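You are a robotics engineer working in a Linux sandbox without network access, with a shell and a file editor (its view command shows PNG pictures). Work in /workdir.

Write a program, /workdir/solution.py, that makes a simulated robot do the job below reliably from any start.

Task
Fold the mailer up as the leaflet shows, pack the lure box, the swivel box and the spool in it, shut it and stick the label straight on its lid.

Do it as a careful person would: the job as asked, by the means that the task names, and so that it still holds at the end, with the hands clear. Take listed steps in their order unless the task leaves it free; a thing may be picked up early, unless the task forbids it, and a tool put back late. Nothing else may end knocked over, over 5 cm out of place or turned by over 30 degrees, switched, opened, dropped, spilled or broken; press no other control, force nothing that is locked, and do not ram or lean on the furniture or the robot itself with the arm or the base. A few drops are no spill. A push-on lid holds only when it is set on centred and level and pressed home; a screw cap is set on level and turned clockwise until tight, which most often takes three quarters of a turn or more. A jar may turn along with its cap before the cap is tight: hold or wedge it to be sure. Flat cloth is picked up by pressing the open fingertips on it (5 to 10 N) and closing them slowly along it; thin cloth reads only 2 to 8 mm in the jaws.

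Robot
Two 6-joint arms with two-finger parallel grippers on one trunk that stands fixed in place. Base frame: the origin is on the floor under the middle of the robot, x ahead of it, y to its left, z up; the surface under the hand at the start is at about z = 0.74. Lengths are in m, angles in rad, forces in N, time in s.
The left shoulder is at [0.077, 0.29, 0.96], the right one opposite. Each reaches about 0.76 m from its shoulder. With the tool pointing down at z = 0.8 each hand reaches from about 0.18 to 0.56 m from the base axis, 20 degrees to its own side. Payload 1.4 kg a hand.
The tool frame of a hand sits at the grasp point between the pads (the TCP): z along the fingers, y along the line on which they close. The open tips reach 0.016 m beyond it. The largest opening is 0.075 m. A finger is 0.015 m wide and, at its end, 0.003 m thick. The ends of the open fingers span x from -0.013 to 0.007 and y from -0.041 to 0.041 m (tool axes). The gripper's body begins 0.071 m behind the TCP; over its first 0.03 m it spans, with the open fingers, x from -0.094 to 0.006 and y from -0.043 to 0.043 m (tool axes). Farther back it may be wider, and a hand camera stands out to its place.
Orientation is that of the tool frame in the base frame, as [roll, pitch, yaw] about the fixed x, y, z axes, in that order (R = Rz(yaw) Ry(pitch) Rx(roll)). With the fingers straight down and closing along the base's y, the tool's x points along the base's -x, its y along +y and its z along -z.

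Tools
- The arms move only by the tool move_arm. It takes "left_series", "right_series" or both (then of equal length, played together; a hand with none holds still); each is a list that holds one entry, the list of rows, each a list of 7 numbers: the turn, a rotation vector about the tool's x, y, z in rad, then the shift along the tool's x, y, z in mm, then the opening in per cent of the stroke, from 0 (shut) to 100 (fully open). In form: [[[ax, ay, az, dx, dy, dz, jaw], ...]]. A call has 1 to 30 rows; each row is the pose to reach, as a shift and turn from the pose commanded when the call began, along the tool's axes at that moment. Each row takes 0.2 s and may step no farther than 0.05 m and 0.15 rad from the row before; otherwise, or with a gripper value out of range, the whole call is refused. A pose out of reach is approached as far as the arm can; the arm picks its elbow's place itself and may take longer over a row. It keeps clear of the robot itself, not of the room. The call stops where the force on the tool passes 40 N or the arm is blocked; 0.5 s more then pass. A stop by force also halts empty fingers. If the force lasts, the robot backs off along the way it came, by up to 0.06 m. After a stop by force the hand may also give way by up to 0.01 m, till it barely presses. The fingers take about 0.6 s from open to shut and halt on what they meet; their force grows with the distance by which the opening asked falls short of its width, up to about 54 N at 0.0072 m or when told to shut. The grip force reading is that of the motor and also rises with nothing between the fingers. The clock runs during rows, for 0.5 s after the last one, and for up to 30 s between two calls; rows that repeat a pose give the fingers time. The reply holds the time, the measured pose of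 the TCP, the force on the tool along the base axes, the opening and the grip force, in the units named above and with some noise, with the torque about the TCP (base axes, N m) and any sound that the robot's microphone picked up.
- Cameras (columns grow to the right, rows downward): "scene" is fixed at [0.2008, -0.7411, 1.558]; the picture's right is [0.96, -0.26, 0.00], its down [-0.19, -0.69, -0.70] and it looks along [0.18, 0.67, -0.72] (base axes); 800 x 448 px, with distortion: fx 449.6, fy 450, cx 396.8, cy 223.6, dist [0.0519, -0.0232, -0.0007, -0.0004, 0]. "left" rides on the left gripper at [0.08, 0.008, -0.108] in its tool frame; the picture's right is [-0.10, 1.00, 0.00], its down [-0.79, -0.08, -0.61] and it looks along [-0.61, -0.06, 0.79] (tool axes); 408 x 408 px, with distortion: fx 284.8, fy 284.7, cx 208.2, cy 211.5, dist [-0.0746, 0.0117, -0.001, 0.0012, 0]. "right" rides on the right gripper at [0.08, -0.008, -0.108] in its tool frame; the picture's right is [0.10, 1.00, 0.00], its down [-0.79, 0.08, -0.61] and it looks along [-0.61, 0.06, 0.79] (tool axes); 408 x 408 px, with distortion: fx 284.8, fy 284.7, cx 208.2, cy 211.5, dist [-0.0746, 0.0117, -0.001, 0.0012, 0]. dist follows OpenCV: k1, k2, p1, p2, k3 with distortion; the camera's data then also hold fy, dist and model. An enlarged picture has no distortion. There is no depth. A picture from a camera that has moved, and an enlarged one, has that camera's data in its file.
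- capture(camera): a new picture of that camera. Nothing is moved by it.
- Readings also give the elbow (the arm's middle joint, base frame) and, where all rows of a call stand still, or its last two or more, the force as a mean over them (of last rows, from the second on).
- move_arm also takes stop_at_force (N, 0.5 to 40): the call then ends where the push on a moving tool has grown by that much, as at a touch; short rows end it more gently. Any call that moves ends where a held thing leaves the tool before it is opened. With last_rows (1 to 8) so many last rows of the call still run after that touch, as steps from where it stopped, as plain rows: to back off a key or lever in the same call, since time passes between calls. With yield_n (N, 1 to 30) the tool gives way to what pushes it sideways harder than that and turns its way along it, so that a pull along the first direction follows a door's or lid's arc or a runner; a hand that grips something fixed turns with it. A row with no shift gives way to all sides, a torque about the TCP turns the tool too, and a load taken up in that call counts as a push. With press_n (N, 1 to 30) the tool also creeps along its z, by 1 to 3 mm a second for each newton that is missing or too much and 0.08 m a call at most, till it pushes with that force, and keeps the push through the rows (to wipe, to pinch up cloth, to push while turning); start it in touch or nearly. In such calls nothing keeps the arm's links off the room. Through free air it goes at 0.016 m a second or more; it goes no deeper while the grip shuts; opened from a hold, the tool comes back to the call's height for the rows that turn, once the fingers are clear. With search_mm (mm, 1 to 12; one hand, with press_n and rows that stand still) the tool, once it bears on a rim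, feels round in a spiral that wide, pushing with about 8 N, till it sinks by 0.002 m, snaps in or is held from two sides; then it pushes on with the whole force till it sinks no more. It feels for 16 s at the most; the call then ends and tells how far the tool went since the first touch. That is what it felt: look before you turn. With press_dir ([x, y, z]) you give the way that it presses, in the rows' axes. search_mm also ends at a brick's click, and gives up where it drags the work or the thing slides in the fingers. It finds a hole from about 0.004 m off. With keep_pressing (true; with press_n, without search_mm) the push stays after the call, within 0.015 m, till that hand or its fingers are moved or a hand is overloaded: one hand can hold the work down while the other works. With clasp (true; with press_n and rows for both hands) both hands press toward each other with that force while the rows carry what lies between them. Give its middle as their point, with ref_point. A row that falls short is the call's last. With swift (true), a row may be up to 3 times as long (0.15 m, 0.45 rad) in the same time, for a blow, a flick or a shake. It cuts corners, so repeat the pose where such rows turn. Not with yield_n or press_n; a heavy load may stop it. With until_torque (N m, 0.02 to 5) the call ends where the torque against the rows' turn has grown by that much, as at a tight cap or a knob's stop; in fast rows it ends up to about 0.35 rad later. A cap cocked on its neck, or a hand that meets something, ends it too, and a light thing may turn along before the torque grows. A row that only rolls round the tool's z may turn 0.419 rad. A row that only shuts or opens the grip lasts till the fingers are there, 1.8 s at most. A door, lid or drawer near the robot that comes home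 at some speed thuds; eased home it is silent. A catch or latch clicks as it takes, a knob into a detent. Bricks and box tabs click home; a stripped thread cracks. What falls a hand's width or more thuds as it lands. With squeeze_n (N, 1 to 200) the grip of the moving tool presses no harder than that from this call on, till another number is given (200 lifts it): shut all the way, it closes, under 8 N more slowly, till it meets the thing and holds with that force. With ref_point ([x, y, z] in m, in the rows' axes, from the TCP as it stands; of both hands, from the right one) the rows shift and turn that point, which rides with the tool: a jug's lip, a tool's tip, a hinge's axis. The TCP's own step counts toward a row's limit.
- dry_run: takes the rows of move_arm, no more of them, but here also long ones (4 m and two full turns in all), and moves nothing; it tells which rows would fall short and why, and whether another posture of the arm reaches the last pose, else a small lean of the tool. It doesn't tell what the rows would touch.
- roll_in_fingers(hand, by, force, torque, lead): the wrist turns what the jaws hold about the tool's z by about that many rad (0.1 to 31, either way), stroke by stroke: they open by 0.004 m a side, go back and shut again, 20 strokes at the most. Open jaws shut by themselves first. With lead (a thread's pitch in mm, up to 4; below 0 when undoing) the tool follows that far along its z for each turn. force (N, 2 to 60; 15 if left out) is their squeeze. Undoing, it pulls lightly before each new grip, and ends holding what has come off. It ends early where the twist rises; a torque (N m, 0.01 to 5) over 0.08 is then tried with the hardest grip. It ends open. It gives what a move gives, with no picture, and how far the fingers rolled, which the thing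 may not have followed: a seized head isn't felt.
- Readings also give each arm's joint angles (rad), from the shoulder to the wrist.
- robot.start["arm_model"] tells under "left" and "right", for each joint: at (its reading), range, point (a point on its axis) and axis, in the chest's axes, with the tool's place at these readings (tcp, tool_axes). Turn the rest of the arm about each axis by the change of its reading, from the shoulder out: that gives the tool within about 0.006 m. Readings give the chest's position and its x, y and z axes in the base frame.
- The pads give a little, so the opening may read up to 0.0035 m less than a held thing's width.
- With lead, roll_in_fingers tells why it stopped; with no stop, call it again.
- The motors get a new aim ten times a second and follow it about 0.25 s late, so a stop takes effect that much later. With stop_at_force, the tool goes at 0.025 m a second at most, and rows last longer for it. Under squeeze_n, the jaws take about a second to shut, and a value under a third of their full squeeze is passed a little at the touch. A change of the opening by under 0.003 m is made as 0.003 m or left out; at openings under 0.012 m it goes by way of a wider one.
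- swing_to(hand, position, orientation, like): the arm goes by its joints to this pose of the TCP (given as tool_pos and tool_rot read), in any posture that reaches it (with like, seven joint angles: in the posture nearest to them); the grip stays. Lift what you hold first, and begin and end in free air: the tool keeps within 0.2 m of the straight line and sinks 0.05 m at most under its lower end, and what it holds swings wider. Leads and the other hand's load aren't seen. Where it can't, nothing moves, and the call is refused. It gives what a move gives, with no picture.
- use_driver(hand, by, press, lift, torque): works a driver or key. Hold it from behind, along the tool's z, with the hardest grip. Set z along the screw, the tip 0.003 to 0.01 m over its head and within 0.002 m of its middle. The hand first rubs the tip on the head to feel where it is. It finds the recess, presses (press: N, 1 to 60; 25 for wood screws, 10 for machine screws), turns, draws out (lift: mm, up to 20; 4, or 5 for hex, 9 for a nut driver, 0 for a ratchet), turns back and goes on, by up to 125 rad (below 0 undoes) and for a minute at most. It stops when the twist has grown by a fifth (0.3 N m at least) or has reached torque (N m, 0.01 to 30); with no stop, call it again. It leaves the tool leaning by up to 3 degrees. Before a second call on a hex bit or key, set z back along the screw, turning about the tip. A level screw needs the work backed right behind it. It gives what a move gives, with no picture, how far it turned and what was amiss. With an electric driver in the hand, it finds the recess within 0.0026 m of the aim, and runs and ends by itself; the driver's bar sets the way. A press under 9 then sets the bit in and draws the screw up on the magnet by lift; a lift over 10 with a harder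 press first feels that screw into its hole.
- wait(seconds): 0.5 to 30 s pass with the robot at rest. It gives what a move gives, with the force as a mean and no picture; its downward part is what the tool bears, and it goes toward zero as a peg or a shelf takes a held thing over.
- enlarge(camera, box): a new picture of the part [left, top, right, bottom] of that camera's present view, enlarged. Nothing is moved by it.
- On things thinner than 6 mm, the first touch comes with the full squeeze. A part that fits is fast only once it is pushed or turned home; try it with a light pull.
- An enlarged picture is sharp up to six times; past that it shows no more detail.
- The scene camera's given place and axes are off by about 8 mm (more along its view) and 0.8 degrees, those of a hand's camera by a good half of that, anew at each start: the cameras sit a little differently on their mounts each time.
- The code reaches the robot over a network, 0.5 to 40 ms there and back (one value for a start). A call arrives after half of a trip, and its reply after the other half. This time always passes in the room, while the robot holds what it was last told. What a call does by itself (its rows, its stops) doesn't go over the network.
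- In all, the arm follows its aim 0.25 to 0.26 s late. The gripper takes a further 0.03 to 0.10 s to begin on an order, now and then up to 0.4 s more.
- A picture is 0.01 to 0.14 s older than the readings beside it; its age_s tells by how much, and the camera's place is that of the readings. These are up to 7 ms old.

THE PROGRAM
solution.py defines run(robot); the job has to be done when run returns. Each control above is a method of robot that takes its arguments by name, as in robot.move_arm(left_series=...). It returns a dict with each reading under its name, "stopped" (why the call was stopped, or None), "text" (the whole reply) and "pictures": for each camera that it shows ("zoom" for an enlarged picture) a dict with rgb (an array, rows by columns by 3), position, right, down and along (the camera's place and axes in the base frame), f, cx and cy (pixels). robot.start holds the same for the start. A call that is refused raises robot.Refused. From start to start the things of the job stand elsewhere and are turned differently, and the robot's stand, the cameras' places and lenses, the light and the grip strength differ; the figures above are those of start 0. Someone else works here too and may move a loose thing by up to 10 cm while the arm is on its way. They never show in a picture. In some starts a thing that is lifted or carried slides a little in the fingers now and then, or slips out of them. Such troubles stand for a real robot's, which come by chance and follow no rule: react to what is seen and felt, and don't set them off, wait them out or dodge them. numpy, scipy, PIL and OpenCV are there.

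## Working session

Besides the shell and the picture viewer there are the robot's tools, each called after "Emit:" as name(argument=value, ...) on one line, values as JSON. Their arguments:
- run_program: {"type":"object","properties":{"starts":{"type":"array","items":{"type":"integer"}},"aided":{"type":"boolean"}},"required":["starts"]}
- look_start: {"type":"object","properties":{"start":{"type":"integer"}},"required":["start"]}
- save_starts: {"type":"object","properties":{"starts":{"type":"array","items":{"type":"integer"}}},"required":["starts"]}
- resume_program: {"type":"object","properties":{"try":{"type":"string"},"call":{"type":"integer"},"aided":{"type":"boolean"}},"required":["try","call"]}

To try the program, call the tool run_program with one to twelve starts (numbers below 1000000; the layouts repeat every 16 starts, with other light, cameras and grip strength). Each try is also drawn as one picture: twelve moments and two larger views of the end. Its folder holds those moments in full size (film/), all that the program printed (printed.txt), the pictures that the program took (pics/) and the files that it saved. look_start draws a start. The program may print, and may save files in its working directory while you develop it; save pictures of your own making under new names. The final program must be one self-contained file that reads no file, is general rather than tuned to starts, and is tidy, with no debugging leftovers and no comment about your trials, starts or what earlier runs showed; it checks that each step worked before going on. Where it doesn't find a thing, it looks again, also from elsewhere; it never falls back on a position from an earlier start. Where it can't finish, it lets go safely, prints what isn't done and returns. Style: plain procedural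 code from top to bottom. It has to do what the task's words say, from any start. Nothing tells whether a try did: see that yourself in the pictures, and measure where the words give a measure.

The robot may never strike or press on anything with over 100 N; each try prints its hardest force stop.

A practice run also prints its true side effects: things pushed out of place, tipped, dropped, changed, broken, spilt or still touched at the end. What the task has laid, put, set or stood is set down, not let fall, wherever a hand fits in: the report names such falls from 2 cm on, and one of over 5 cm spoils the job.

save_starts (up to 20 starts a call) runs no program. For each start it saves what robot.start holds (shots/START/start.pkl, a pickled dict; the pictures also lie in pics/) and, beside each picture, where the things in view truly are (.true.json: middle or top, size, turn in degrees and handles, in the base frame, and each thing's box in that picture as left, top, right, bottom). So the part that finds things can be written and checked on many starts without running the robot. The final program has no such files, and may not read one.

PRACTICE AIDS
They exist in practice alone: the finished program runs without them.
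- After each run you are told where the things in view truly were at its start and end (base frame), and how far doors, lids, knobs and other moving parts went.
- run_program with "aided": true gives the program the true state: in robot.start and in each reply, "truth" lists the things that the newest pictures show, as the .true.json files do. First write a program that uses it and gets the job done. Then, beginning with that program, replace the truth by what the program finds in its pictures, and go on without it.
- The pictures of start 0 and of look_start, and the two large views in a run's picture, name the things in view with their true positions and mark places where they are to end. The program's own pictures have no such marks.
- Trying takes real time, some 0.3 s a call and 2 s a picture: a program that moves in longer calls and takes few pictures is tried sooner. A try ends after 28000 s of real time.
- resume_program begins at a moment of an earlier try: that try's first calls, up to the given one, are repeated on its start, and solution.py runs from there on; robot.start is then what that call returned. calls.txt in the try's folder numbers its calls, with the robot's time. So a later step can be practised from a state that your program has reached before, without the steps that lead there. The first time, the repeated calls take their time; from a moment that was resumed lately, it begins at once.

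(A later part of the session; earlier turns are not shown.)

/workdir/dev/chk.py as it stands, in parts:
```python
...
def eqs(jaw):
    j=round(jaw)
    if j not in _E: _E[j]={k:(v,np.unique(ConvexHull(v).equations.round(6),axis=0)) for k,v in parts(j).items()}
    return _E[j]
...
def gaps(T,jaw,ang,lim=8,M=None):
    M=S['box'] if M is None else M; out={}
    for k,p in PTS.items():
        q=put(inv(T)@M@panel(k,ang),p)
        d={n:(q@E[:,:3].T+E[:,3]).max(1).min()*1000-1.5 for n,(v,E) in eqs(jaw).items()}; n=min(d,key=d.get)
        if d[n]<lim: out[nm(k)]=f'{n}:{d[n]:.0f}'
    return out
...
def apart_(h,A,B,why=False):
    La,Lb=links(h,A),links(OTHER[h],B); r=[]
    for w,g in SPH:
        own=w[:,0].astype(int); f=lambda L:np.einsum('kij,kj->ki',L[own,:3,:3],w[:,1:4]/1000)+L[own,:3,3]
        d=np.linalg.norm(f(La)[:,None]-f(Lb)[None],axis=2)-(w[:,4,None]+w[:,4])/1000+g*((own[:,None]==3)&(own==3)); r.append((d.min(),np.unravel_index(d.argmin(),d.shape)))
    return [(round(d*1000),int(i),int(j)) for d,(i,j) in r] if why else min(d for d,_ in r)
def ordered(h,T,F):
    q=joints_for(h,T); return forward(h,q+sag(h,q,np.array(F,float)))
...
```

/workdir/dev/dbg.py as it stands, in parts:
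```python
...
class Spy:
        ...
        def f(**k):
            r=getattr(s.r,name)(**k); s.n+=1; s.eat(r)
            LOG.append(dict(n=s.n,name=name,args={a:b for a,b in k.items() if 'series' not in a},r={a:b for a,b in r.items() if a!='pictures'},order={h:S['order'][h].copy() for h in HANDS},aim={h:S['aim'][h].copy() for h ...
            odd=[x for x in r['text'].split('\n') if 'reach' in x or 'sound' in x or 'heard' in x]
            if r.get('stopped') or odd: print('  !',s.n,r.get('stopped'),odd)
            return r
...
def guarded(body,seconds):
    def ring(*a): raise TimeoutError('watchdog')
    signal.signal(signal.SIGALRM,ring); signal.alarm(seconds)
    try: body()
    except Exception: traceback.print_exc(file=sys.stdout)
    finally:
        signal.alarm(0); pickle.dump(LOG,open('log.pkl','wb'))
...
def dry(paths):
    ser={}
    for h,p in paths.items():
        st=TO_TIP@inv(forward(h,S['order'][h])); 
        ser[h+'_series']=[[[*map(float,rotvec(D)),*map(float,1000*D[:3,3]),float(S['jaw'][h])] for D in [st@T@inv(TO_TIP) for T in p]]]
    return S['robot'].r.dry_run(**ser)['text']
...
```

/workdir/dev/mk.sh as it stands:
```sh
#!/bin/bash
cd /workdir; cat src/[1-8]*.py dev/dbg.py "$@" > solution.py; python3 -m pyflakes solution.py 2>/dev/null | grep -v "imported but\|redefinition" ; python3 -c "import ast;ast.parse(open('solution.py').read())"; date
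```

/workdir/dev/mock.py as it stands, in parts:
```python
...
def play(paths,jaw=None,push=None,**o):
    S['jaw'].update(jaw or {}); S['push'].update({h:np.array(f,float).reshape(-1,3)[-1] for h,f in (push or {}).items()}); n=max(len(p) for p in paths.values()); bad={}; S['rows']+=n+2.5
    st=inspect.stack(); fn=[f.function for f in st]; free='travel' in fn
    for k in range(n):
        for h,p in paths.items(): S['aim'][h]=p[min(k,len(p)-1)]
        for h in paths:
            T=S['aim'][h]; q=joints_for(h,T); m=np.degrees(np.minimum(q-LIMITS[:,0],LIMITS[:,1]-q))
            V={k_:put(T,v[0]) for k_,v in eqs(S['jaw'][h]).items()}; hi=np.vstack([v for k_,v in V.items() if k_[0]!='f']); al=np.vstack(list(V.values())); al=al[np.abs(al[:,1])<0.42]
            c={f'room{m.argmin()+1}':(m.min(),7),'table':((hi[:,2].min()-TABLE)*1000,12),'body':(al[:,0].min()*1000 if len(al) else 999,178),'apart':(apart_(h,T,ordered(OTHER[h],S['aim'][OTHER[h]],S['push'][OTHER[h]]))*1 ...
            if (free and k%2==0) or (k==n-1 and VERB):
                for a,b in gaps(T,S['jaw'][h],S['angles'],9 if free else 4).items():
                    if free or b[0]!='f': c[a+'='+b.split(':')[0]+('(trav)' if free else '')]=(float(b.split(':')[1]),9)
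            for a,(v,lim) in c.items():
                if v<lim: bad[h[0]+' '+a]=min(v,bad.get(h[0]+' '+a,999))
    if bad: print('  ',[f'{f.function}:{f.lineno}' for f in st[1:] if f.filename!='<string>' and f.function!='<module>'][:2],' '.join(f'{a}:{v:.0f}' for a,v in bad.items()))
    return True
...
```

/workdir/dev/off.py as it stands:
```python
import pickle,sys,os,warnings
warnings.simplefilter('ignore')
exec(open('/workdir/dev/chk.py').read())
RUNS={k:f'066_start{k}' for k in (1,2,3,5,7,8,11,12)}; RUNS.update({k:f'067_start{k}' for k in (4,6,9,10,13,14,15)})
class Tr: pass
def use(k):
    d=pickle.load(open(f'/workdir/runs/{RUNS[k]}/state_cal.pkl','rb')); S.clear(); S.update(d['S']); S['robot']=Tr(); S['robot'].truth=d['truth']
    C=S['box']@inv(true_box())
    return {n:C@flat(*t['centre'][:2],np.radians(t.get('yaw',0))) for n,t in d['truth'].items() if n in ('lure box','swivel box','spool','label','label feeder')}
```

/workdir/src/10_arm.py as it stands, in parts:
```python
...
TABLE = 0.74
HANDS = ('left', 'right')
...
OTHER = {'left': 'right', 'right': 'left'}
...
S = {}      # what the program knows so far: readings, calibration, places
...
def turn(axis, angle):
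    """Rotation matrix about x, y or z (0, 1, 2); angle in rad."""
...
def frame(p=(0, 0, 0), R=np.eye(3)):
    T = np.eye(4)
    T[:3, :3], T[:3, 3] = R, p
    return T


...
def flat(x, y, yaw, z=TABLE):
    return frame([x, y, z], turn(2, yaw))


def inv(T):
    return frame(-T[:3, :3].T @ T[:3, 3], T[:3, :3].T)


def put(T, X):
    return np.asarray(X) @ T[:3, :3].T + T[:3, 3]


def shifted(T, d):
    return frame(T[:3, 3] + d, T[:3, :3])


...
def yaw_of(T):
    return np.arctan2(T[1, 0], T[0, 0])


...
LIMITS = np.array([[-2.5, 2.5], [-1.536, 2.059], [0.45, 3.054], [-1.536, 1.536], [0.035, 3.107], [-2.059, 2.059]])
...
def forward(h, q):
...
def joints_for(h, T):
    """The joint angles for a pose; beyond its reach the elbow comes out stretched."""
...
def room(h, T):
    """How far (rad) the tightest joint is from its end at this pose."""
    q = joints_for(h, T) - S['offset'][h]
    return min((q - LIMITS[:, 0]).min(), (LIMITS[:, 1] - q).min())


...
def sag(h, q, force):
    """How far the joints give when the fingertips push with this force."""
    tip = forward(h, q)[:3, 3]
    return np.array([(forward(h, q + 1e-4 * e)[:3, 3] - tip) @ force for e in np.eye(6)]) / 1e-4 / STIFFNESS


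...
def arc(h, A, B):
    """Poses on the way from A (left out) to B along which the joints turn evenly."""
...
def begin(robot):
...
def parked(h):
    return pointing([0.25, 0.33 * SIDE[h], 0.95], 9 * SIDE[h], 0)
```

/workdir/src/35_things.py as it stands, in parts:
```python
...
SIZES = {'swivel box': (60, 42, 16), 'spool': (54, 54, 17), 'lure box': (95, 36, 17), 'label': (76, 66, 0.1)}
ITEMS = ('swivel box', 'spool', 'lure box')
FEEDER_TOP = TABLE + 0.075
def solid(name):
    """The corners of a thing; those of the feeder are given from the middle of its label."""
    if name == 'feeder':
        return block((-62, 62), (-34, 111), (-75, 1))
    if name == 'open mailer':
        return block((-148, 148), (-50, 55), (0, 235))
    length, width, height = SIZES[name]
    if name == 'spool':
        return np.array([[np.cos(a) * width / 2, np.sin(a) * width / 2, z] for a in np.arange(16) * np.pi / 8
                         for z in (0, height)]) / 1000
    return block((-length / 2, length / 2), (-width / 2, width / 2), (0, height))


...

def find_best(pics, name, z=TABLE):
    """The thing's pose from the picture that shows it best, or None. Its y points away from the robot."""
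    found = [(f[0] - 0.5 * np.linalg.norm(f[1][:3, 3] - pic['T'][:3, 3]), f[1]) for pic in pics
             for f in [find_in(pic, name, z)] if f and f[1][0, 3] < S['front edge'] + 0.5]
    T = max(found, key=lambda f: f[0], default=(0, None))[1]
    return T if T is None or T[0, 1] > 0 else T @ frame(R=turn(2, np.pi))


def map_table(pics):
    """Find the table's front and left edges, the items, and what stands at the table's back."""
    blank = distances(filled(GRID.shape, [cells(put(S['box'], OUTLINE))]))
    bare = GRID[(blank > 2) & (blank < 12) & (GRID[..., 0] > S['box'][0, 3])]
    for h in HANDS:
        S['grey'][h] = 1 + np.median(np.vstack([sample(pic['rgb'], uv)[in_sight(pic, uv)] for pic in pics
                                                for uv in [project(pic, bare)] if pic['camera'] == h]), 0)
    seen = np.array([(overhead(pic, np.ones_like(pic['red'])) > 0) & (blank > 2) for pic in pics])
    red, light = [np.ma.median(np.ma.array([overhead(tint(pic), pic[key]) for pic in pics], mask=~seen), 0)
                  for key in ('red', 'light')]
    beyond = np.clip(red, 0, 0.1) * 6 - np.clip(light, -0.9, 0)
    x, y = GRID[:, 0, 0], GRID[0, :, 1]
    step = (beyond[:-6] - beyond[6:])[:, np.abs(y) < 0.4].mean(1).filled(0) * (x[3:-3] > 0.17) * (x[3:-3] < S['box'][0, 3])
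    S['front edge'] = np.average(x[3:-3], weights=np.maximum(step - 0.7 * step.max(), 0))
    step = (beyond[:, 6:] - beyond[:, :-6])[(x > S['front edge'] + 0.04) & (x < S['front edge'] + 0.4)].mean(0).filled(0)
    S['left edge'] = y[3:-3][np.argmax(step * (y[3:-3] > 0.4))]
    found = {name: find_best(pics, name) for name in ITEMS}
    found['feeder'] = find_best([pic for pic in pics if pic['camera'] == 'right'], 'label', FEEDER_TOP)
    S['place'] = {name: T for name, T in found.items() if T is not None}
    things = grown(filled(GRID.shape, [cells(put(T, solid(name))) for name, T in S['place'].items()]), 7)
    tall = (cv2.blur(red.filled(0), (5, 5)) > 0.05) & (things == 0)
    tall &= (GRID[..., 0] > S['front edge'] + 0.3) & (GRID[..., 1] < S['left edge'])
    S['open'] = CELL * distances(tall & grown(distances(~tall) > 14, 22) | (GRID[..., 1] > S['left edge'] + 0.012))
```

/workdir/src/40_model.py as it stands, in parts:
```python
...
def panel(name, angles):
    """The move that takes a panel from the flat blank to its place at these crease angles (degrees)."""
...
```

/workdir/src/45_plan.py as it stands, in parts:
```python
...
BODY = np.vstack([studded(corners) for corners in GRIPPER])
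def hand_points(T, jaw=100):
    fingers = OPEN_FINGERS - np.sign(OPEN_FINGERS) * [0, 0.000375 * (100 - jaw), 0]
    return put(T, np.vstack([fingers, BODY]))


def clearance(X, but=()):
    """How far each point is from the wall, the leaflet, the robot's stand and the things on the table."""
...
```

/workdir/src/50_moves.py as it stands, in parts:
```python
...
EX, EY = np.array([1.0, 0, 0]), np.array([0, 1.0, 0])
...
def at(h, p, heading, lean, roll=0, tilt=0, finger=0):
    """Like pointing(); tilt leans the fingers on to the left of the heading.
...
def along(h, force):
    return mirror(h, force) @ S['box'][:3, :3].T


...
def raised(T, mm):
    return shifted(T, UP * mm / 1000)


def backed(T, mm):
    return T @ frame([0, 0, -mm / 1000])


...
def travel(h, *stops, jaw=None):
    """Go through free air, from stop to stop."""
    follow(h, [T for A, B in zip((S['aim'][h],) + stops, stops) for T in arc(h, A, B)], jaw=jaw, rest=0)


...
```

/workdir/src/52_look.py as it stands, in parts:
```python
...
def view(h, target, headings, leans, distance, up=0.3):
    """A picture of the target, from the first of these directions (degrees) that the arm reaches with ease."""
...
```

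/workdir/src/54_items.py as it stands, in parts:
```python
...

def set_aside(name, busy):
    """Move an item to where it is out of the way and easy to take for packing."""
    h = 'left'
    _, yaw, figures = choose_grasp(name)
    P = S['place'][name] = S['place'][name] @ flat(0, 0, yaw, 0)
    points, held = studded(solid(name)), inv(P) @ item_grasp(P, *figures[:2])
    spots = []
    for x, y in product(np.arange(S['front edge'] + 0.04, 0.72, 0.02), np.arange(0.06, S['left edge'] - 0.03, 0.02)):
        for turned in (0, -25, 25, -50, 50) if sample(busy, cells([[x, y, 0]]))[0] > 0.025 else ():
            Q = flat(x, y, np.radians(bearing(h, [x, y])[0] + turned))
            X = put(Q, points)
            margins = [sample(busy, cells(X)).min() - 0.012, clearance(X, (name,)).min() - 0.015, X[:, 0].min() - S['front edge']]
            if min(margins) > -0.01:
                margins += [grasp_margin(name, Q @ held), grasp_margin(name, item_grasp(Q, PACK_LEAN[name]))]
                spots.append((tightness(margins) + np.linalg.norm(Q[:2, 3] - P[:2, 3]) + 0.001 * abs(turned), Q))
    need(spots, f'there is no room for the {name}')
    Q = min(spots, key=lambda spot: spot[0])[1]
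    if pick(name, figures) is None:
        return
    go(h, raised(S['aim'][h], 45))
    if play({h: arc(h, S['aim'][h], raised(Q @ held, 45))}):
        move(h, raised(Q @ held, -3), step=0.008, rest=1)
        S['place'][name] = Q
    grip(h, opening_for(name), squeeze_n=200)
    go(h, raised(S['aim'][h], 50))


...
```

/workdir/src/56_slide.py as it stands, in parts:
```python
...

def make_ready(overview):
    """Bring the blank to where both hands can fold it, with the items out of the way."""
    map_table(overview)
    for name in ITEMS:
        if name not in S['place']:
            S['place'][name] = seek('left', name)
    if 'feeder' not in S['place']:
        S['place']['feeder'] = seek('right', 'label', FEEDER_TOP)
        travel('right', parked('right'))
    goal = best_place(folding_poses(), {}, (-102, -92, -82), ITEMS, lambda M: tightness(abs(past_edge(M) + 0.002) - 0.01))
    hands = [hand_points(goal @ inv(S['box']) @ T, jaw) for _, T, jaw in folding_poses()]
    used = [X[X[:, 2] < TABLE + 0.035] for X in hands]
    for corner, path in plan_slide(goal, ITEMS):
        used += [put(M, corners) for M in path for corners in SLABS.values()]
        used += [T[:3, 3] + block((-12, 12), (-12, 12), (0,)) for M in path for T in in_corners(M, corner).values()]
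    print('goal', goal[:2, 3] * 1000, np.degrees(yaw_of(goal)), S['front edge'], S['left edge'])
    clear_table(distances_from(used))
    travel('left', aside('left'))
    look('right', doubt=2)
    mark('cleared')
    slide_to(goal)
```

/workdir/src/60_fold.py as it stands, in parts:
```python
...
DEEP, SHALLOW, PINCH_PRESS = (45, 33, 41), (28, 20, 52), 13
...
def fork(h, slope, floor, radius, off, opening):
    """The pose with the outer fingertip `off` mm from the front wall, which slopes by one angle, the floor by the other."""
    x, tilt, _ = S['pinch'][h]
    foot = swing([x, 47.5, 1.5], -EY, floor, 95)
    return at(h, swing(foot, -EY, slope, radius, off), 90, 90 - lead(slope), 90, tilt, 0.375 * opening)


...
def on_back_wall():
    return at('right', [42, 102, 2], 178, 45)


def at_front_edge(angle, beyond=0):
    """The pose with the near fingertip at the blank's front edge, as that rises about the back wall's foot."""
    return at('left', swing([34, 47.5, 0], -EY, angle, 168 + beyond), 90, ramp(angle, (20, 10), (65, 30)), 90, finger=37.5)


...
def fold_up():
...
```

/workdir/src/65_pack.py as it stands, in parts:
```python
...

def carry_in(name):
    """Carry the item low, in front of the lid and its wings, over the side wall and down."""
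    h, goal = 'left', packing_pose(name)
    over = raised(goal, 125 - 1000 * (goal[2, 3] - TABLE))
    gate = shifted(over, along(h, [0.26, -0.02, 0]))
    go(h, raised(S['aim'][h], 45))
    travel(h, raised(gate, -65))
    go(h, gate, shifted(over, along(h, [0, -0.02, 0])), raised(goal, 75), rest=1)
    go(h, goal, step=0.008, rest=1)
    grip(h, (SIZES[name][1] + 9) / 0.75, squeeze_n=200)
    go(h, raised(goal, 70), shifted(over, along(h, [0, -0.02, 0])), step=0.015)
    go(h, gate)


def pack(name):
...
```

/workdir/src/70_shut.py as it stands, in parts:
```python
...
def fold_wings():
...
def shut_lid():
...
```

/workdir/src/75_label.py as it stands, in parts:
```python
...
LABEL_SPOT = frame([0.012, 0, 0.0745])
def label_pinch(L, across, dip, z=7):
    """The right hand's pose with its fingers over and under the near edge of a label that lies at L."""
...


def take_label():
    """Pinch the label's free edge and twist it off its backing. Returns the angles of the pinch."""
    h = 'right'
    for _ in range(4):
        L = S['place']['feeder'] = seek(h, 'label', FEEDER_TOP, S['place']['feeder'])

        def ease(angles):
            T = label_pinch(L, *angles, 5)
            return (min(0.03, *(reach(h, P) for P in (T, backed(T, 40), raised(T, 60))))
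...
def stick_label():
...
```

```bash
cd /workdir && cat > dev/fake.py <<'EOF'
# kinematic dry run of the later stages on saved layouts
exec(open('/workdir/dev/off.py').read())
import inspect,collections
REC=collections.OrderedDict()
def where():
    st=[f.function for f in inspect.stack(0)[2:] if f.function not in ('go','move','follow','travel','play','grip','both','<listcomp>','<module>','body','dryrun','need')]
    return st[0] if st else '?'
def play(paths,jaw=None,push=None,**o):
    w=where(); cur=dict(S['aim'])
    n=max(len(p) for p in paths.values())
    for h,p in paths.items():
        j=np.ravel((jaw or {}).get(h,S['jaw'][h])); 
        for i,T in enumerate(p):
            q=joints_for(h,T)-S['offset'][h]; m=np.degrees(np.minimum(q-LIMITS[:,0],LIMITS[:,1]-q))
            O=paths[OTHER[h]][min(i,len(paths[OTHER[h]])-1)] if OTHER[h] in paths else S['aim'][OTHER[h]]
            X=hand_points(T,j[min(i,len(j)-1)]); 
            but=tuple(n for n in S['place'] if n=='open mailer' or (n in ITEMS and w in('pick','carry_in','set_aside')) or (n=='feeder' and w=='take_label'))
            r=REC.setdefault((w,h[0]),dict(room=(99,0),ap=999,cl=999,z=999,rows=0))
            r['room']=min(r['room'],(round(m.min()),int(m.argmin())+1)); r['ap']=min(r['ap'],round(1000*apart_(h,T,O))); r['cl']=min(r['cl'],round(1000*clearance(X,but).min())); r['z']=min(r['z'],round(1000*(put(T,BODY)[:,2].min()-TABLE)))
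        r['rows']+=len(p)+3
        S['jaw'][h]=j[-1]
    for h,p in paths.items(): S['aim'][h]=p[-1]
    return True
def hand(h): return S['aim'][h]
class Reply(dict):
    def __getitem__(s,k):
        if k=='text': return 'click'
        if k.endswith('width'): return S.get('w',0.0085)
        return 0
def see(*a,**k): pass
snap2=mark=see
_print=print
def print(*a,**k):
    if a and a[0] in('shift','goal'): _print('   ',*a)
def picture(h): return dict(camera=h)
def fit_mailer(pic,free,doubt):
    for n in free: S['angles'].setdefault(n,0)
    if 'back' in free and S['angles']['back']<80: S['angles']['back']=34 if S['tipped'] else 25
    return True
def find_best(pics,name,z=0): return S['place'].get(name) if name in ITEMS else (S['place']['feeder'] if z==FEEDER_TOP else S['box']@LABEL_SPOT)
def is_packed(name):
    heading = np.degrees(yaw_of(S['box'])); view('left', put(S['box'], [0, -0.01, 0.02]), heading + np.array([15, 30, 45]), (6, 14), 0.43, 0.45); return True
_pick=pick
def pick(name,f):
    S['w']=SIZES[name][1]/1000; r=_pick(name,f); S['w']=0.0085; return r
_tl=take_label
def dryrun(k):
    global find_best
    REC.clear(); tr=use(k); S.update(held={},pinch={},angles={},tipped=False); S.setdefault('grey',{})
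    fb=find_best; find_best=REAL; map_table(S['overview']); find_best=fb
    S['reply']=Reply()
    for n in ITEMS: S['place'].setdefault(n,tr.get(n))
    if 'feeder' not in S['place']:
        L=tr['label']; L=flat(*L[:2,3],yaw_of(L),FEEDER_TOP); S['place']['feeder']=L if L[0,1]>0 else L@frame(R=turn(2,np.pi))
    g=globals(); mt=g['map_table']; g['map_table']=lambda o:None
    try:
        make_ready(None); fold_up()
        for n in ITEMS: pack(n)
        fold_wings(); shut_lid(); S['w']=0.0002; stick_label()
        for h in HANDS: travel(h,parked(h))
    except Failed as e: _print('FAILED',e)
    g['map_table']=mt
    _print(k,'rows',sum(r['rows'] for r in REC.values()),'; '.join(f"{w}.{h} "+' '.join(f'{a}={r[a]}' for a,bad in (('room',r['room'][0]<4),('ap',r['ap']<5),('cl',r['cl']<3),('z',r['z']<8)) if bad) for (w,h),r in REC.items() if r['room'][0]<4 or r['ap']<5 or r['cl']<3 or r['z']<8))
src=open('/workdir/src/35_things.py').read(); ns={}
exec(src[src.index('def find_best'):src.index('def map_table')].replace('def find_best','def REAL'))
for k in map(int,sys.argv[1:]): dryrun(k)
EOF
time (python3 dev/fake.py 1 2 3 4 5 6 7 8 > /tmp/a.txt 2>&1 & python3 dev/fake.py 9 10 11 12 13 14 15 > /tmp/b.txt 2>&1; wait); cat /tmp/a.txt /tmp/b.txt
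```

```text
    goal [426. -64.] -100.0 0.22774719219261236 0.4600000000000011
Traceback (most recent call last):
  File "/workdir/dev/fake.py", line 66, in <module>
    for k in map(int,sys.argv[1:]): dryrun(k)
                                    ~~~~~~^^^
  File "/workdir/dev/fake.py", line 57, in dryrun
    make_ready(None); fold_up()
                      ~~~~~~~^^
  File "<string>", line 265, in fold_up
  File "<string>", line 208, in raise_back_wall
  File "/workdir/dev/fake.py", line 34, in print
    if a and a[0] in('shift','goal'): _print('   ',*a)
             ^^^^^^^^^^^^^^^^^^^^^^^
ValueError: The truth value of an array with more than one element is ambiguous. Use a.any() or a.all()
    goal [469.  52.] -90.0 0.3063194751413201 0.6200000000000012
Traceback (most recent call last):
  File "/workdir/dev/fake.py", line 66, in <module>
    for k in map(int,sys.argv[1:]): dryrun(k)
                                    ~~~~~~^^^
  File "/workdir/dev/fake.py", line 57, in dryrun
    make_ready(None); fold_up()
                      ~~~~~~~^^
  File "<string>", line 265, in fold_up
  File "<string>", line 208, in raise_back_wall
  File "/workdir/dev/fake.py", line 34, in print
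    if a and a[0] in('shift','goal'): _print('   ',*a)
             ^^^^^^^^^^^^^^^^^^^^^^^
ValueError: The truth value of an array with more than one element is ambiguous. Use a.any() or a.all()
real	0m5.699s
user	0m10.045s
sys	0m0.211s
```

```bash
cd /workdir && sed -i "s/if a and a\[0\] in('shift','goal')/if a and isinstance(a[0],str) and a[0] in('shift','goal')/" dev/fake.py && time (python3 dev/fake.py 1 2 3 4 5 6 7 8 > /tmp/a.txt 2>&1 & python3 dev/fake.py 9 10 11 12 13 14 15 > /tmp/b.txt 2>&1; wait); cat /tmp/a.txt /tmp/b.txt | cut -c1-900
```

```text
    goal [426. -64.] -100.0 0.22774719219261236 0.4600000000000011
    shift [426. -61.] -104.0
    shift [426. -61.] -76.0
    shift [451. -37.] -56.0
1 rows 3369 pick.l cl=0; view.l room=(-9, 4) cl=2; lift_front_edge.l ap=-3; pack.l room=(-6, 4); take_label.r cl=-66; stick_label.r cl=-18
    goal [445. 103.] -92.0 0.37389639778121553 0.5680000000000012
    shift [445. 103.] -96.00000000000001
    shift [452. 103.] -78.0
    shift [477.  41.] -58.00000000000001
2 rows 3426 fold_back_ear.l room=(0, 3)
    goal [426.  87.] -96.00000000000001 0.32606930450026106 0.5600000000000012
    shift [426.  87.] -100.0
    shift [426.  84.] -76.0
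    shift [451.  60.] -50.0
3 rows 3576 set_aside.l cl=0; view.l cl=-18; view.r room=(-23, 4); push_blank.r room=(-18, 4); fold_back_ear.l room=(3, 3); tuck_in.l cl=1
    goal [463.  52.] -90.0 0.26597392522963176 0.6200000000000012
    shift [463.  52.] -84.0
    shift [464.  52.] -76.0
    shift [464.  52.] -50.0
4 rows 3127 view.l cl=-5; take_label.r cl=-6
    goal [451. -64.] -96.00000000000001 0.2142778413884738 0.4760000000000011
    shift [451. -61.] -100.0
    shift [451. -61.] -76.0
    shift [451. -45.] -54.0
5 rows 3257 pick.l cl=0; view.l room=(-12, 4) cl=-5; lift_front_edge.l ap=-14; pack.l room=(-9, 4)
    goal [463.  44.] -90.0 0.27390588856941084 0.6040000000000012
    shift [464.  44.] -88.0
    shift [464.  44.] -76.0
    shift [464.  44.] -54.0
6 rows 3222 view.l room=(-2, 4); pack.l room=(1, 4); take_label.r cl=-61; stick_label.r cl=-11
    goal [414.  -2.] -102.0 0.21667956410507963 0.5280000000000011
    shift [407.   9.] -104.0
    shift [407.   9.] -76.0
    shift [451.   9.] -50.0
7 rows 3361 view.l cl=-18; view.r room=(-30, 6) ap=-24; push_blank.r room=(-24, 4); fold_back_ear.l room=(-4, 3); raise_back_wall.r cl=-13; bend_tuck.l cl=2; tuck_in.l cl=1
    goal [413.  52.] -100.0 0.26936403682998766 0.5320000000000011
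    shift [414.  52.] -100.0
    shift [414.  52.] -76.0
    shift [451.  33.] -48.00000000000001
8 rows 3245 view.l cl=-24; fold_back_ear.l room=(1, 3) cl=0; bend_tuck.l cl=-4; tuck_in.l cl=-6
    goal [469.  52.] -90.0 0.3063194751413201 0.6200000000000012
    shift [470.  52.] -84.0
    shift [470.  52.] -76.0
    shift [470.  49.] -52.0
9 rows 3210 view.l room=(3, 4)
    goal [458. -53.] -92.0 0.26566043661152555 0.4840000000000011
    shift [458. -53.] -98.0
    shift [458. -53.] -76.0
    shift [451. -37.] -54.0
10 rows 3211 view.l room=(-13, 3) cl=-5; lift_front_edge.l ap=-21; pack.l room=(-9, 4); take_label.r cl=-46; stick_label.r cl=2
    goal [420.  87.] -98.0 0.3268729939205831 0.5760000000000012
    shift [420.  87.] -102.0
    shift [420.  87.] -76.0
    shift [451.  49.] -50.0
11 rows 3535 view.l cl=-18; view.r room=(-29, 4); push_blank.l ap=-17; push_blank.r room=(-24, 4) ap=-17; fold_back_ear.l room=(-13, 3); tuck_in.l cl=1
    goal [432.  95.] -96.00000000000001 0.2744237344974743 0.6120000000000012
    shift [426.  98.] -104.0
    shift [426.  95.] -76.0
    shift [451.  68.] -50.0
12 rows 3334 view.l room=(1, 4) cl=-18; fold_back_ear.l room=(-14, 3); raise_back_wall.r cl=-10; tuck_in.l cl=1
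    goal [445. -10.] -96.00000000000001 0.21861551845855823 0.5560000000000012
    shift [445. -10.] -88.0
    shift [445. -10.] -76.0
    shift [451. -10.] -48.00000000000001
13 rows 3140 view.l room=(-3, 4) cl=-24; pack.l room=(0, 4); bend_tuck.l cl=-4; tuck_in.l cl=-6; take_label.r cl=-100; stick_label.r cl=-54
    goal [438. -69.] -98.0 0.26420194222257504 0.45600000000000107
    shift [438. -69.] -104.0
    shift [439. -72.] -76.0
    shift [451. -37.] -54.0
14 rows 3229 view.l room=(-18, 4) cl=-5; lift_front_edge.l ap=-11; pack.l room=(-14, 4)
    goal [457. -45.] -94.0 0.20834516402479353 0.5040000000000011
    shift [457. -45.] -94.0
    shift [457. -45.] -76.0
    shift [457. -37.] -52.0
15 rows 3100 view.l room=(-15, 4) cl=-6; lift_front_edge.l ap=-10; pack.l room=(-12, 4); take_label.r cl=-107; stick_label.r cl=-57
real	0m51.380s
user	1m31.868s
sys	0m0.501s
```

```bash
cd /workdir && python3 - <<'EOF'
p='dev/fake.py'; s=open(p).read()
s=s.replace("        r['rows']+=len(p)+3\n","""        r['rows']+=len(p)+3
        if os.environ.get('V') and w in os.environ['V'].split(','):
            T=p[-1]; X=hand_points(T,j[-1]); c=clearance(X,but); q=joints_for(h,T)-S['offset'][h]; O=S['aim'][OTHER[h]]
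            aps=[round(1000*apart_(h,P,O)) for P in p]; rm=[round(np.degrees(room(h,P))) for P in p]; cl=[round(1000*clearance(hand_points(P,j[-1]),but).min()) for P in p]
            if min(aps)<5 or min(rm)<4 or min(cl)<3: _print('  ',w,h[0],inspect.stack(0)[2].function,inspect.stack(0)[3].function,'tip',(T[:3,3]*1000).round(),'q',np.degrees(q).round(),'ap',min(aps),aps[-1],np.argmin(aps),len(p),'room',min(rm),rm[-1],'cl',min(cl),cl[-1],(X[c.argmin()]*1000).round())
""")
open(p,'w').write(s)
EOF
(V=lift_front_edge,view,take_label,stick_label python3 dev/fake.py 10 13 15 > /tmp/a.txt 2>&1 & V=view,fold_back_ear,raise_back_wall,push_blank,bend_tuck,tuck_in python3 dev/fake.py 7 8 11 > /tmp/b.txt 2>&1; wait); cat /tmp/a.txt /tmp/b.txt | grep -v "shift\|rows" | cut -c1-200
```

```text
    goal [458. -53.] -92.0 0.26566043661152555 0.4840000000000011
   lift_front_edge l travel lift_front_edge tip [367. -16. 792.] q [ 54.  46.  79.  44.  96. -40.] ap -7 -7 12 13 room 32 44 cl 100 151 [ 281.  -95. 1041.]
   lift_front_edge l go lift_front_edge tip [367. -16. 755.] q [ 54.  50.  82.  38.  96. -40.] ap 1 2 0 3 room 47 50 cl 151 151 [ 281.  -95. 1004.]
   lift_front_edge l go lift_front_edge tip [367. -16. 742.] q [ 54.  51.  82.  36.  96. -40.] ap 1 1 2 6 room 51 52 cl 151 151 [281. -95. 991.]
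   lift_front_edge l go lift_front_edge tip [367. -16. 742.] q [ 54.  51.  82.  36.  96. -40.] ap 1 1 0 1 room 52 52 cl 151 151 [281. -95. 991.]
   lift_front_edge l go lift_front_edge tip [376. -16. 742.] q [ 53.  53.  80.  37.  96. -41.] ap 1 1 0 7 room 51 51 cl 151 151 [384.  87. 856.]
   lift_front_edge l lift_front_edge tip_up_front tip [510. -21. 919.] q [ 47.  52.  45.  56. 109. -51.] ap -20 9 11 20 room 19 19 cl 151 214 [ 344.  -97. 1125.]
   lift_front_edge l lift_front_edge tip_up_front tip [386.   4. 868.] q [ 52.  37.  78.  50. 100. -43.] ap -21 -12 5 11 room 27 38 cl 148 148 [ 278.  -75. 1109.]
   view l is_packed pack tip [ 407.   28. 1041.] q [ 39.  50.  13. 101.  83. -24.] ap 176 176 16 18 room -13 -13 cl 119 191 [ 321.  137. 1161.]
   view l is_packed pack tip [ 407.   28. 1041.] q [ 39.  50.  13. 101.  83. -24.] ap 176 176 16 18 room -13 -13 cl 118 191 [ 321.  137. 1161.]
   view l is_packed pack tip [ 407.   28. 1041.] q [ 39.  50.  13. 101.  83. -24.] ap 176 176 13 15 room -13 -13 cl 118 191 [ 321.  137. 1161.]
   view l look shut_lid tip [ 280.   87. 1037.] q [ 48. -15. 104.  52.  96.  10.] ap 188 188 9 11 room 31 36 cl -5 -5 [ 125.  161. 1100.]
   view l look shut_lid tip [ 280.   87. 1030.] q [ 48. -15. 106.  51.  96.  10.] ap 137 188 0 11 room 37 37 cl -5 -5 [ 125.  161. 1094.]
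   take_label r travel take_label tip [ 304. -497.  881.] q [-70.  26. 116.  45.  33.   7.] ap 295 366 0 12 room 15 31 cl -46 -46 [  84. -594.  987.]
   take_label r go take_label tip [ 313. -493.  835.] q [-69.  32. 120.  32.  33.  11.] ap 376 397 0 4 room 31 31 cl -43 -37 [  93. -590.  941.]
   take_label r go take_label tip [ 335. -483.  820.] q [-64.  33. 122.  21.  33.  19.] ap 398 400 0 4 room 31 31 cl -30 -15 [ 115. -580.  926.]
   take_label r take_label stick_label tip [ 335. -483.  820.] q [-64.  33. 122.  21.  33.  19.] ap 400 400 0 5 room 31 31 cl -15 -15 [ 115. -580.  926.]
   take_label r take_label stick_label tip [ 335. -483.  820.] q [-63.  25. 131.   9.  39.  20.] ap 368 368 8 11 room 32 37 cl -15 -15 [ 115. -556.  945.]
   take_label r go take_label tip [ 335. -483.  832.] q [-63.  23. 130.  12.  39.  20.] ap 357 357 3 5 room 37 37 cl -15 -15 [ 115. -556.  957.]
   take_label r go take_label tip [ 335. -483.  930.] q [-64.  17. 115.  45.  33.  19.] ap 320 320 4 5 room 31 31 cl -15 -15 [ 115. -580. 1036.]
   stick_label r travel stick_label tip [441. -59. 926.] q [ 12.  17. 123.  -5.  51.  73.] ap 226 226 22 23 room 32 45 cl 2 159 [ 289. -121. 1008.]
    goal [445. -10.] -96.00000000000001 0.21861551845855823 0.5560000000000012
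   view l is_packed pack tip [ 380.   63. 1041.] q [ 34.  31.  46.  91.  87. -12.] ap 189 189 13 15 room -3 -3 cl 120 145 [ 275.  153. 1161.]
   view l is_packed pack tip [ 380.   63. 1041.] q [ 34.  31.  46.  91.  87. -12.] ap 189 189 11 13 room -3 -3 cl 122 145 [ 275.  153. 1161.]
   view l is_packed pack tip [ 380.   63. 1041.] q [ 34.  31.  46.  91.  87. -12.] ap 189 189 12 14 room -3 -3 cl 123 145 [ 275.  153. 1161.]
   view l look shut_lid tip [ 268.   95. 1037.] q [ 47. -17. 106.  59. 103.  20.] ap 177 177 10 12 room 28 29 cl -24 -24 [ 106.  153. 1100.]
   view l look shut_lid tip [ 268.   95. 1030.] q [ 47. -17. 108.  57. 102.  20.] ap 131 177 0 10 room 31 31 cl -24 -24 [ 106.  153. 1094.]
   take_label r travel take_label tip [ 263. -407.  881.] q [-71.  -0. 149.  25.  31.  24.] ap 258 275 0 15 room 22 26 cl -100 -100 [  30. -466.  987.]
   take_label r go take_label tip [ 273. -404.  835.] q [-68.  12. 154.   4.  31.  29.] ap 294 337 0 4 room 21 21 cl -97 -90 [  40. -463.  941.]
   take_label r go take_label tip [ 296. -398.  820.] q [-62.  16. 156. -13.  33.  41.] ap 342 355 0 4 room 19 19 cl -83 -67 [  63. -457.  926.]
   take_label r take_label stick_label tip [ 296. -398.  820.] q [-62.  16. 156. -13.  33.  41.] ap 355 355 0 5 room 19 19 cl -67 -67 [  63. -457.  926.]
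   take_label r take_label stick_label tip [ 296. -398.  820.] q [-58.   6. 162. -19.  42.  42.] ap 309 309 8 11 room 13 13 cl -66 -63 [  67. -433.  945.]
   take_label r go take_label tip [ 296. -398.  832.] q [-58.   2. 161. -14.  42.  42.] ap 288 288 3 5 room 13 14 cl -63 -63 [  67. -433.  957.]
   take_label r go take_label tip [ 296. -398.  930.] q [-62. -12. 146.  25.  33.  41.] ap 214 214 4 5 room 16 29 cl -67 -67 [  63. -457. 1036.]
   stick_label r travel stick_label tip [443. -33. 926.] q [ 17.  21. 115.  -3.  47.  74.] ap 220 224 0 24 room 30 43 cl -54 164 [ 436. -239.  980.]
    goal [457. -45.] -94.0 0.20834516402479353 0.5040000000000011
   lift_front_edge l lift_front_edge tip_up_front tip [510. -15. 919.] q [ 43.  49.  51.  55. 109. -57.] ap -9 15 11 20 room 25 25 cl 129 180 [545. -17. 940.]
   lift_front_edge l lift_front_edge tip_up_front tip [387.  14. 868.] q [ 48.  35.  82.  51. 101. -48.] ap -10 1 5 11 room 32 37 cl 146 146 [ 276.  -60. 1109.]
   view l is_packed pack tip [ 389.   25. 1041.] q [ 38.  49.  13. 103.  88. -12.] ap 171 171 16 18 room -15 -15 cl 119 151 [ 281.  112. 1161.]
   view l is_packed pack tip [ 389.   25. 1041.] q [ 38.  49.  13. 103.  88. -12.] ap 171 171 16 18 room -15 -15 cl 120 151 [ 281.  112. 1161.]
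   view l is_packed pack tip [ 389.   25. 1041.] q [ 38.  49.  13. 103.  88. -12.] ap 171 171 13 15 room -15 -15 cl 125 151 [ 281.  112. 1161.]
   view l look shut_lid tip [ 282.   81. 1037.] q [ 47. -13. 103.  55.  99.  10.] ap 177 177 9 11 room 29 33 cl -6 -6 [ 124.  150. 1100.]
   view l look shut_lid tip [ 282.   81. 1030.] q [ 47. -13. 105.  53.  99.  10.] ap 128 177 0 11 room 35 35 cl -6 -6 [ 124.  150. 1094.]
   take_label r travel take_label tip [ 266. -460.  881.] q [-77.   4. 145.  15.  31.  30.] ap 270 287 0 15 room 22 29 cl -107 -107 [  23. -555.  971.]
   take_label r go take_label tip [ 276. -459.  835.] q [-74.  15. 149.  -4.  31.  35.] ap 306 347 0 4 room 26 26 cl -103 -97 [  33. -554.  924.]
   take_label r go take_label tip [ 299. -457.  820.] q [-68.  20. 151. -18.  33.  44.] ap 353 366 0 4 room 24 24 cl -89 -73 [  57. -551.  910.]
   take_label r take_label stick_label tip [ 299. -457.  820.] q [-68.  20. 151. -18.  33.  44.] ap 366 366 0 5 room 24 24 cl -73 -73 [  57. -551.  910.]
   take_label r take_label stick_label tip [ 299. -457.  820.] q [-65.  11. 156. -23.  42.  44.] ap 326 326 8 11 room 19 19 cl -71 -65 [  65. -530.  944.]
   take_label r go take_label tip [ 299. -457.  832.] q [-65.   7. 156. -18.  42.  44.] ap 307 307 3 5 room 19 19 cl -65 -65 [  65. -530.  956.]
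   take_label r go take_label tip [ 299. -457.  930.] q [-68.  -6. 142.  17.  33.  44.] ap 232 232 4 5 room 22 31 cl -73 -73 [  57. -551. 1020.]
   stick_label r travel stick_label tip [448. -59. 926.] q [ 13.  19. 118.  -6.  46.  73.] ap 224 224 23 24 room 32 44 cl -57 164 [ 426. -264.  980.]
    goal [414.  -2.] -102.0 0.21667956410507963 0.5280000000000011
   view r look make_ready tip [485.  98. 983.] q [ 42.  65.  13. 116.  96. 148.] ap -24 -24 24 25 room -30 -30 cl 66 136 [ 548.  224. 1101.]
   push_blank l slide_to make_ready tip [587. 116. 785.] q [20. 53. 71. 23. 89. -0.] ap -38 -21 1 10 room 26 45 cl 37 37 [647. 146. 903.]
   push_blank r slide_to make_ready tip [ 479. -187.  785.] q [ 14.  35. 102.  22.  89.  -3.] ap 40 196 0 24 room -24 66 cl 63 63 [ 504. -230.  875.]
   push_blank l slide_to make_ready tip [551.  68. 785.] q [26. 51. 74. 24. 89. -0.] ap -5 -5 13 14 room 35 48 cl 62 62 [618.  89. 901.]
   fold_back_ear l travel fold_back_ear tip [540. 146. 809.] q [ 3. 81. 22. 76. 39. -2.] ap 140 157 1 13 room -4 -4 cl 36 38 [646. 268. 853.]
   fold_back_ear l go fold_back_ear tip [539. 131. 746.] q [ 4. 84. 30. 63. 39.  1.] ap 147 147 4 6 room 0 4 cl 33 33 [592. 256. 790.]
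   raise_back_wall r go raise_back_wall tip [574. -98. 782.] q [  4.  60. 102. -45.  45.  63.] ap 161 161 20 21 room 29 43 cl -13 19 [ 453. -329.  835.]
   view l look shut_lid tip [ 272.  121. 1037.] q [ 44. -21. 109.  55.  97.  11.] ap 208 208 9 11 room 33 33 cl -18 -18 [ 112.  184. 1100.]
   bend_tuck l travel bend_tuck tip [429. 109. 986.] q [ 21.   1. 107.  28.  69. -22.] ap 216 239 0 8 room 36 60 cl 2 154 [ 284.  222. 1174.]
   view l look shut_lid tip [ 272.  121. 1030.] q [ 44. -22. 111.  54.  97.  11.] ap 155 208 0 11 room 34 34 cl -18 -18 [ 112.  184. 1094.]
   tuck_in l travel tuck_in tip [480.  53. 990.] q [ 34.  32.  58.  60.  90. -20.] ap 162 162 10 11 room 28 28 cl 1 145 [ 538.   27. 1110.]
    goal [413.  52.] -100.0 0.26936403682998766 0.5320000000000011
   fold_back_ear l travel fold_back_ear tip [534. 205. 809.] q [ -3.  79.  27.  78.  39. -12.] ap 138 140 0 13 room 1 1 cl 0 0 [636. 330. 853.]
   fold_back_ear l go fold_back_ear tip [533. 189. 746.] q [ -1.  82.  34.  66.  39. -10.] ap 131 131 4 6 room 4 8 cl 0 0 [636. 315. 790.]
   fold_back_ear l go fold_back_ear tip [527. 156. 746.] q [ 2. 77. 46. 55. 39. -4.] ap 119 119 4 5 room 11 20 cl 0 0 [613. 353. 913.]
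   view l look shut_lid tip [ 268.  138. 1037.] q [ 43. -24. 110.  57.  97.   8.] ap 218 218 10 12 room 31 31 cl -24 -24 [ 106.  196. 1100.]
   bend_tuck l travel bend_tuck tip [425. 132. 986.] q [ 19.  -1. 109.  29.  68. -26.] ap 225 238 0 8 room 35 59 cl -4 147 [ 277.  240. 1174.]
   view l look shut_lid tip [ 268.  138. 1030.] q [ 43. -24. 112.  55.  97.   8.] ap 164 218 0 11 room 33 33 cl -24 -24 [ 106.  196. 1094.]
   tuck_in l travel tuck_in tip [478.  78. 990.] q [ 32.  29.  63.  58.  90. -24.] ap 165 165 10 11 room 30 30 cl -6 172 [ 538.   54. 1110.]
    goal [420.  87.] -98.0 0.3268729939205831 0.5760000000000012
   view r look make_ready tip [383.  30. 983.] q [ 45.  59.  13. 117. 105. 116.] ap 20 20 24 25 room -29 -29 cl 61 174 [ 304.  147. 1101.]
   push_blank l slide_to make_ready tip [412.  77. 785.] q [ 34.  31. 108.  19.  90.   0.] ap -35 -27 3 8 room 32 67 cl 141 141 [271. 137. 885.]
   push_blank r slide_to make_ready tip [ 524. -225.  785.] q [ 8. 42. 90. 29. 91.  3.] ap 32 209 0 18 room -24 59 cl 43 43 [ 496. -278.  854.]
   push_blank l slide_to make_ready tip [642. 114. 785.] q [19. 60. 61. 20. 90.  0.] ap -15 -15 13 14 room 28 35 cl 76 97 [605. 176. 842.]
   fold_back_ear l travel fold_back_ear tip [534. 243. 809.] q [ -8.  86.  13.  90.  41. -13.] ap 116 116 12 13 room -13 -13 cl 65 65 [632. 336. 822.]
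   fold_back_ear l go fold_back_ear tip [535. 228. 746.] q [ -6.  86.  28.  74.  41. -10.] ap 114 114 4 6 room -4 2 cl 26 26 [634. 321. 759.]
   view l look shut_lid tip [ 272.  161. 1037.] q [ 36. -26. 112.  59.  93.   4.] ap 240 240 11 13 room 29 29 cl -18 -18 [ 112.  224. 1100.]
   view l look shut_lid tip [ 272.  161. 1030.] q [ 36. -27. 114.  57.  93.   4.] ap 185 242 0 11 room 31 31 cl -18 -18 [ 112.  224. 1094.]
   tuck_in l travel tuck_in tip [480.  93. 990.] q [ 29.  27.  67.  59.  90. -24.] ap 167 167 10 11 room 29 29 cl 1 218 [ 348.  187. 1077.]
```

```bash
cd /workdir && cat > /tmp/t4.py <<'EOF'
exec(open('/workdir/dev/chk.py').read())
ST=[(431,35,-98),(426,-64,-100),(445,103,-92),(463,52,-90),(451,-64,-96),(458,-53,-92),(438,-69,-98),(414,-2,-102)]
Ms=[flat(x/1000,y/1000,np.radians(w)) for x,y,w in ST]
S['box']=np.eye(4); S['held']={h:S['box'] for h in HANDS}; S['pinch']={h:DEEP for h in HANDS}
Ls=[raised(at_front_edge(0,9),45)]+[at_front_edge(a) for a in (0,20,35,45,55,65,80)]+[shifted(at_front_edge(32,18),[-0.02,0,0.02])]+[raised(fork('left',34,34,94,-24,80),45),fork('left',34,34,41,-22,80)]
def test(T):
    ap=[min(apart_('right',ordered('right',M@T,[0,0,-18]),M@L) for L in Ls)*1000 for M in Ms]
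    return np.round(ap),round(min(np.degrees(room('right',M@P)) for M in Ms for P in (T,raised(T,40))))
print(test(on_back_wall()))
V0=np.vstack([v[0] for k,v in eqs(0).items() if k[0]!='f'])
out=[]
for x in (42,60):
 for hd in (160,170,180,190,200,210):
  for lean in (30,45,55,62):
    for roll in (-90,-60,-30,0,30,60,90):
        T=at('right',[x,102,2],hd,lean,roll); z=put(T,V0)[:,2].min()*1000
        if z<12 or min(room('right',M@T) for M in Ms)<0.15: continue
        g=min([float(v.split(':')[1]) for a in (60,80) for k,v in gaps(T,0,{'back':a},20,inv(panel('back',{'back':a}))).items() if k not in('back','lid')]+[20])
        if g<3: continue
        ap,r=test(T); out.append((min(ap.min(),2*r),x,hd,lean,roll,ap,r,g,round(z)))
for o in sorted(out,key=lambda o:-o[0])[:12]: print(o[1:])
EOF
python3 /tmp/t4.py
```

```text
(array([ 16., -27.,  46.,  14., -34., -39., -33.,   3.]), 18)
```

```bash
cd /workdir && cat >> /tmp/t4.py <<'EOF'
T=on_back_wall(); print(put(T,V0)[:,2].min()*1000,[gaps(T,0,{'back':a},20,inv(panel('back',{'back':a}))) for a in (60,80)])
EOF
python3 /tmp/t4.py
```

```text
(array([ 16., -27.,  46.,  14., -34., -39., -33.,   3.]), 18)
8.363961030678944 [{'back': 'f-1:-3', 'lid': 'f-1:13'}, {'floor': 'body:15', 'back': 'f-1:-3', 'lid': 'f-1:13', 'outer+1': 'body:14'}]
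```

```bash
cd /workdir && cat > /tmp/t5.py <<'EOF'
exec(open('/tmp/t4.py').read().split("out=[]\nfor x in")[0])
out=[]
for x in (42,70):
 for hd in (140,155,170,185,200,215,230):
  for lean in (15,30,42,52,60):
    for roll in (-180,-150,-120,-90,-60,-30,0,30,60,90,120,150):
        T=at('right',[x,102,2],hd,lean,roll); z=put(T,V0)[:,2].min()*1000
        if z<6 or min(room('right',M@T) for M in Ms)<0.1: continue
        g=min([float(v.split(':')[1]) for a in (60,80) for k,v in gaps(T,0,{'back':a},20,inv(panel('back',{'back':a}))).items() if k not in('back','lid')]+[20])
        if g<3: continue
        ap,r=test(T); out.append((min(ap.min(),3*r),x,hd,lean,roll,ap,r,g,round(z)))
for o in sorted(out,key=lambda o:-o[0])[:14]: print(o[1:])
M=Ms[5]
for L in Ls: print(apart_('right',ordered('right',M@on_back_wall(),[0,0,-18]),M@L,True),apart_('right',M@on_back_wall(),M@L,True))
EOF
python3 /tmp/t5.py
```

```text
(array([ 16., -27.,  46.,  14., -34., -39., -33.,   3.]), 18)
(70, 170, 42, 0, array([ 29., -11.,  48.,  26., -19., -24., -17.,  18.]), 32, 4.0, 16)
(42, 170, 42, 0, array([ 16., -23.,  38.,  14., -31., -37., -29.,   5.]), 27, 4.0, 16)
(42, 170, 30, -150, array([ 17., -28.,  52.,  20., -34., -39., -34.,   4.]), 16, 4.0, 9)
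(70, 170, 30, 0, array([ 17., -23.,  42.,   9., -33., -39., -30.,   7.]), 8, 8.0, 24)
[(-23, 0, 3), (-25, 0, 6)] [(-7, 0, 4), (-3, 0, 6)]
[(-4, 0, 1), (3, 0, 1)] [(1, 0, 1), (8, 0, 1)]
[(-24, 0, 4), (-25, 0, 6)] [(-8, 0, 4), (-4, 0, 3)]
[(-33, 0, 6), (-36, 0, 6)] [(-15, 0, 4), (-19, 0, 6)]
[(-39, 0, 6), (-39, 0, 7)] [(-14, 0, 3), (-21, 0, 6)]
[(-37, 0, 6), (-37, 0, 7)] [(-15, 0, 7), (-19, 0, 6)]
[(-31, 0, 7), (-29, 0, 7)] [(-11, 0, 7), (-13, 0, 6)]
[(-4, 0, 7), (-2, 0, 6)] [(10, 0, 4), (9, 0, 3)]
[(-34, 0, 6), (-33, 0, 7)] [(-11, 0, 6), (-12, 0, 6)]
[(49, 0, 12), (55, 0, 9)] [(60, 0, 6), (69, 0, 9)]
[(72, 0, 6), (79, 0, 7)] [(88, 0, 6), (93, 0, 7)]
```

```bash
cd /workdir && cat > dev/e41.py <<'EOF'
def run(robot):
    def body():
        begin(Spy(robot))
        play({h: arc(h, S['aim'][h], parked(h)) for h in HANDS})
        def od(h,T,F):
            q=joints_for(h,T); return forward(h,q+sag(h,q,np.array(F,float)))
        for x,y,w in [(431,35,-98),(426,-64,-100),(458,-53,-92),(414,-2,-102)]:
            S['box']=flat(x/1000,y/1000,np.radians(w))
            for X,hd in ((42,178),(70,170)):
              R=od('right',at('right',[X,102,2],hd,44),[0,0,-18])
              for dx in (0,36):
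                out=[]
                for a in (0,45,65):
                    L=shifted(at_front_edge(a),along('left',dx/1000*EX))
                    t=dry({'right':[R,R],'left':[parked('left'),L]}); out.append(t.replace('\n',' ')[:150] if 'short' in t or 'not' in t else 'ok')
                print(y,X,dx,out)
        print(t)
        for p,psi in (((0.296,-0.398),None),):
            for yaw in (-10,-35):
              L=flat(0.31,-0.42,np.radians(-90+yaw),FEEDER_TOP)
              for a in (2,22,42):
                T=label_pinch(L,a,35,5); P=raised(backed(T,40),40)
                print(yaw,a,np.degrees(joints_for('right',T)).round(),dry({'right':[P,T]}).replace('\n',' ')[:160])
    guarded(body,300)
EOF
dev/mk.sh dev/e41.py
```

```text
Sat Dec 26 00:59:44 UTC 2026
```

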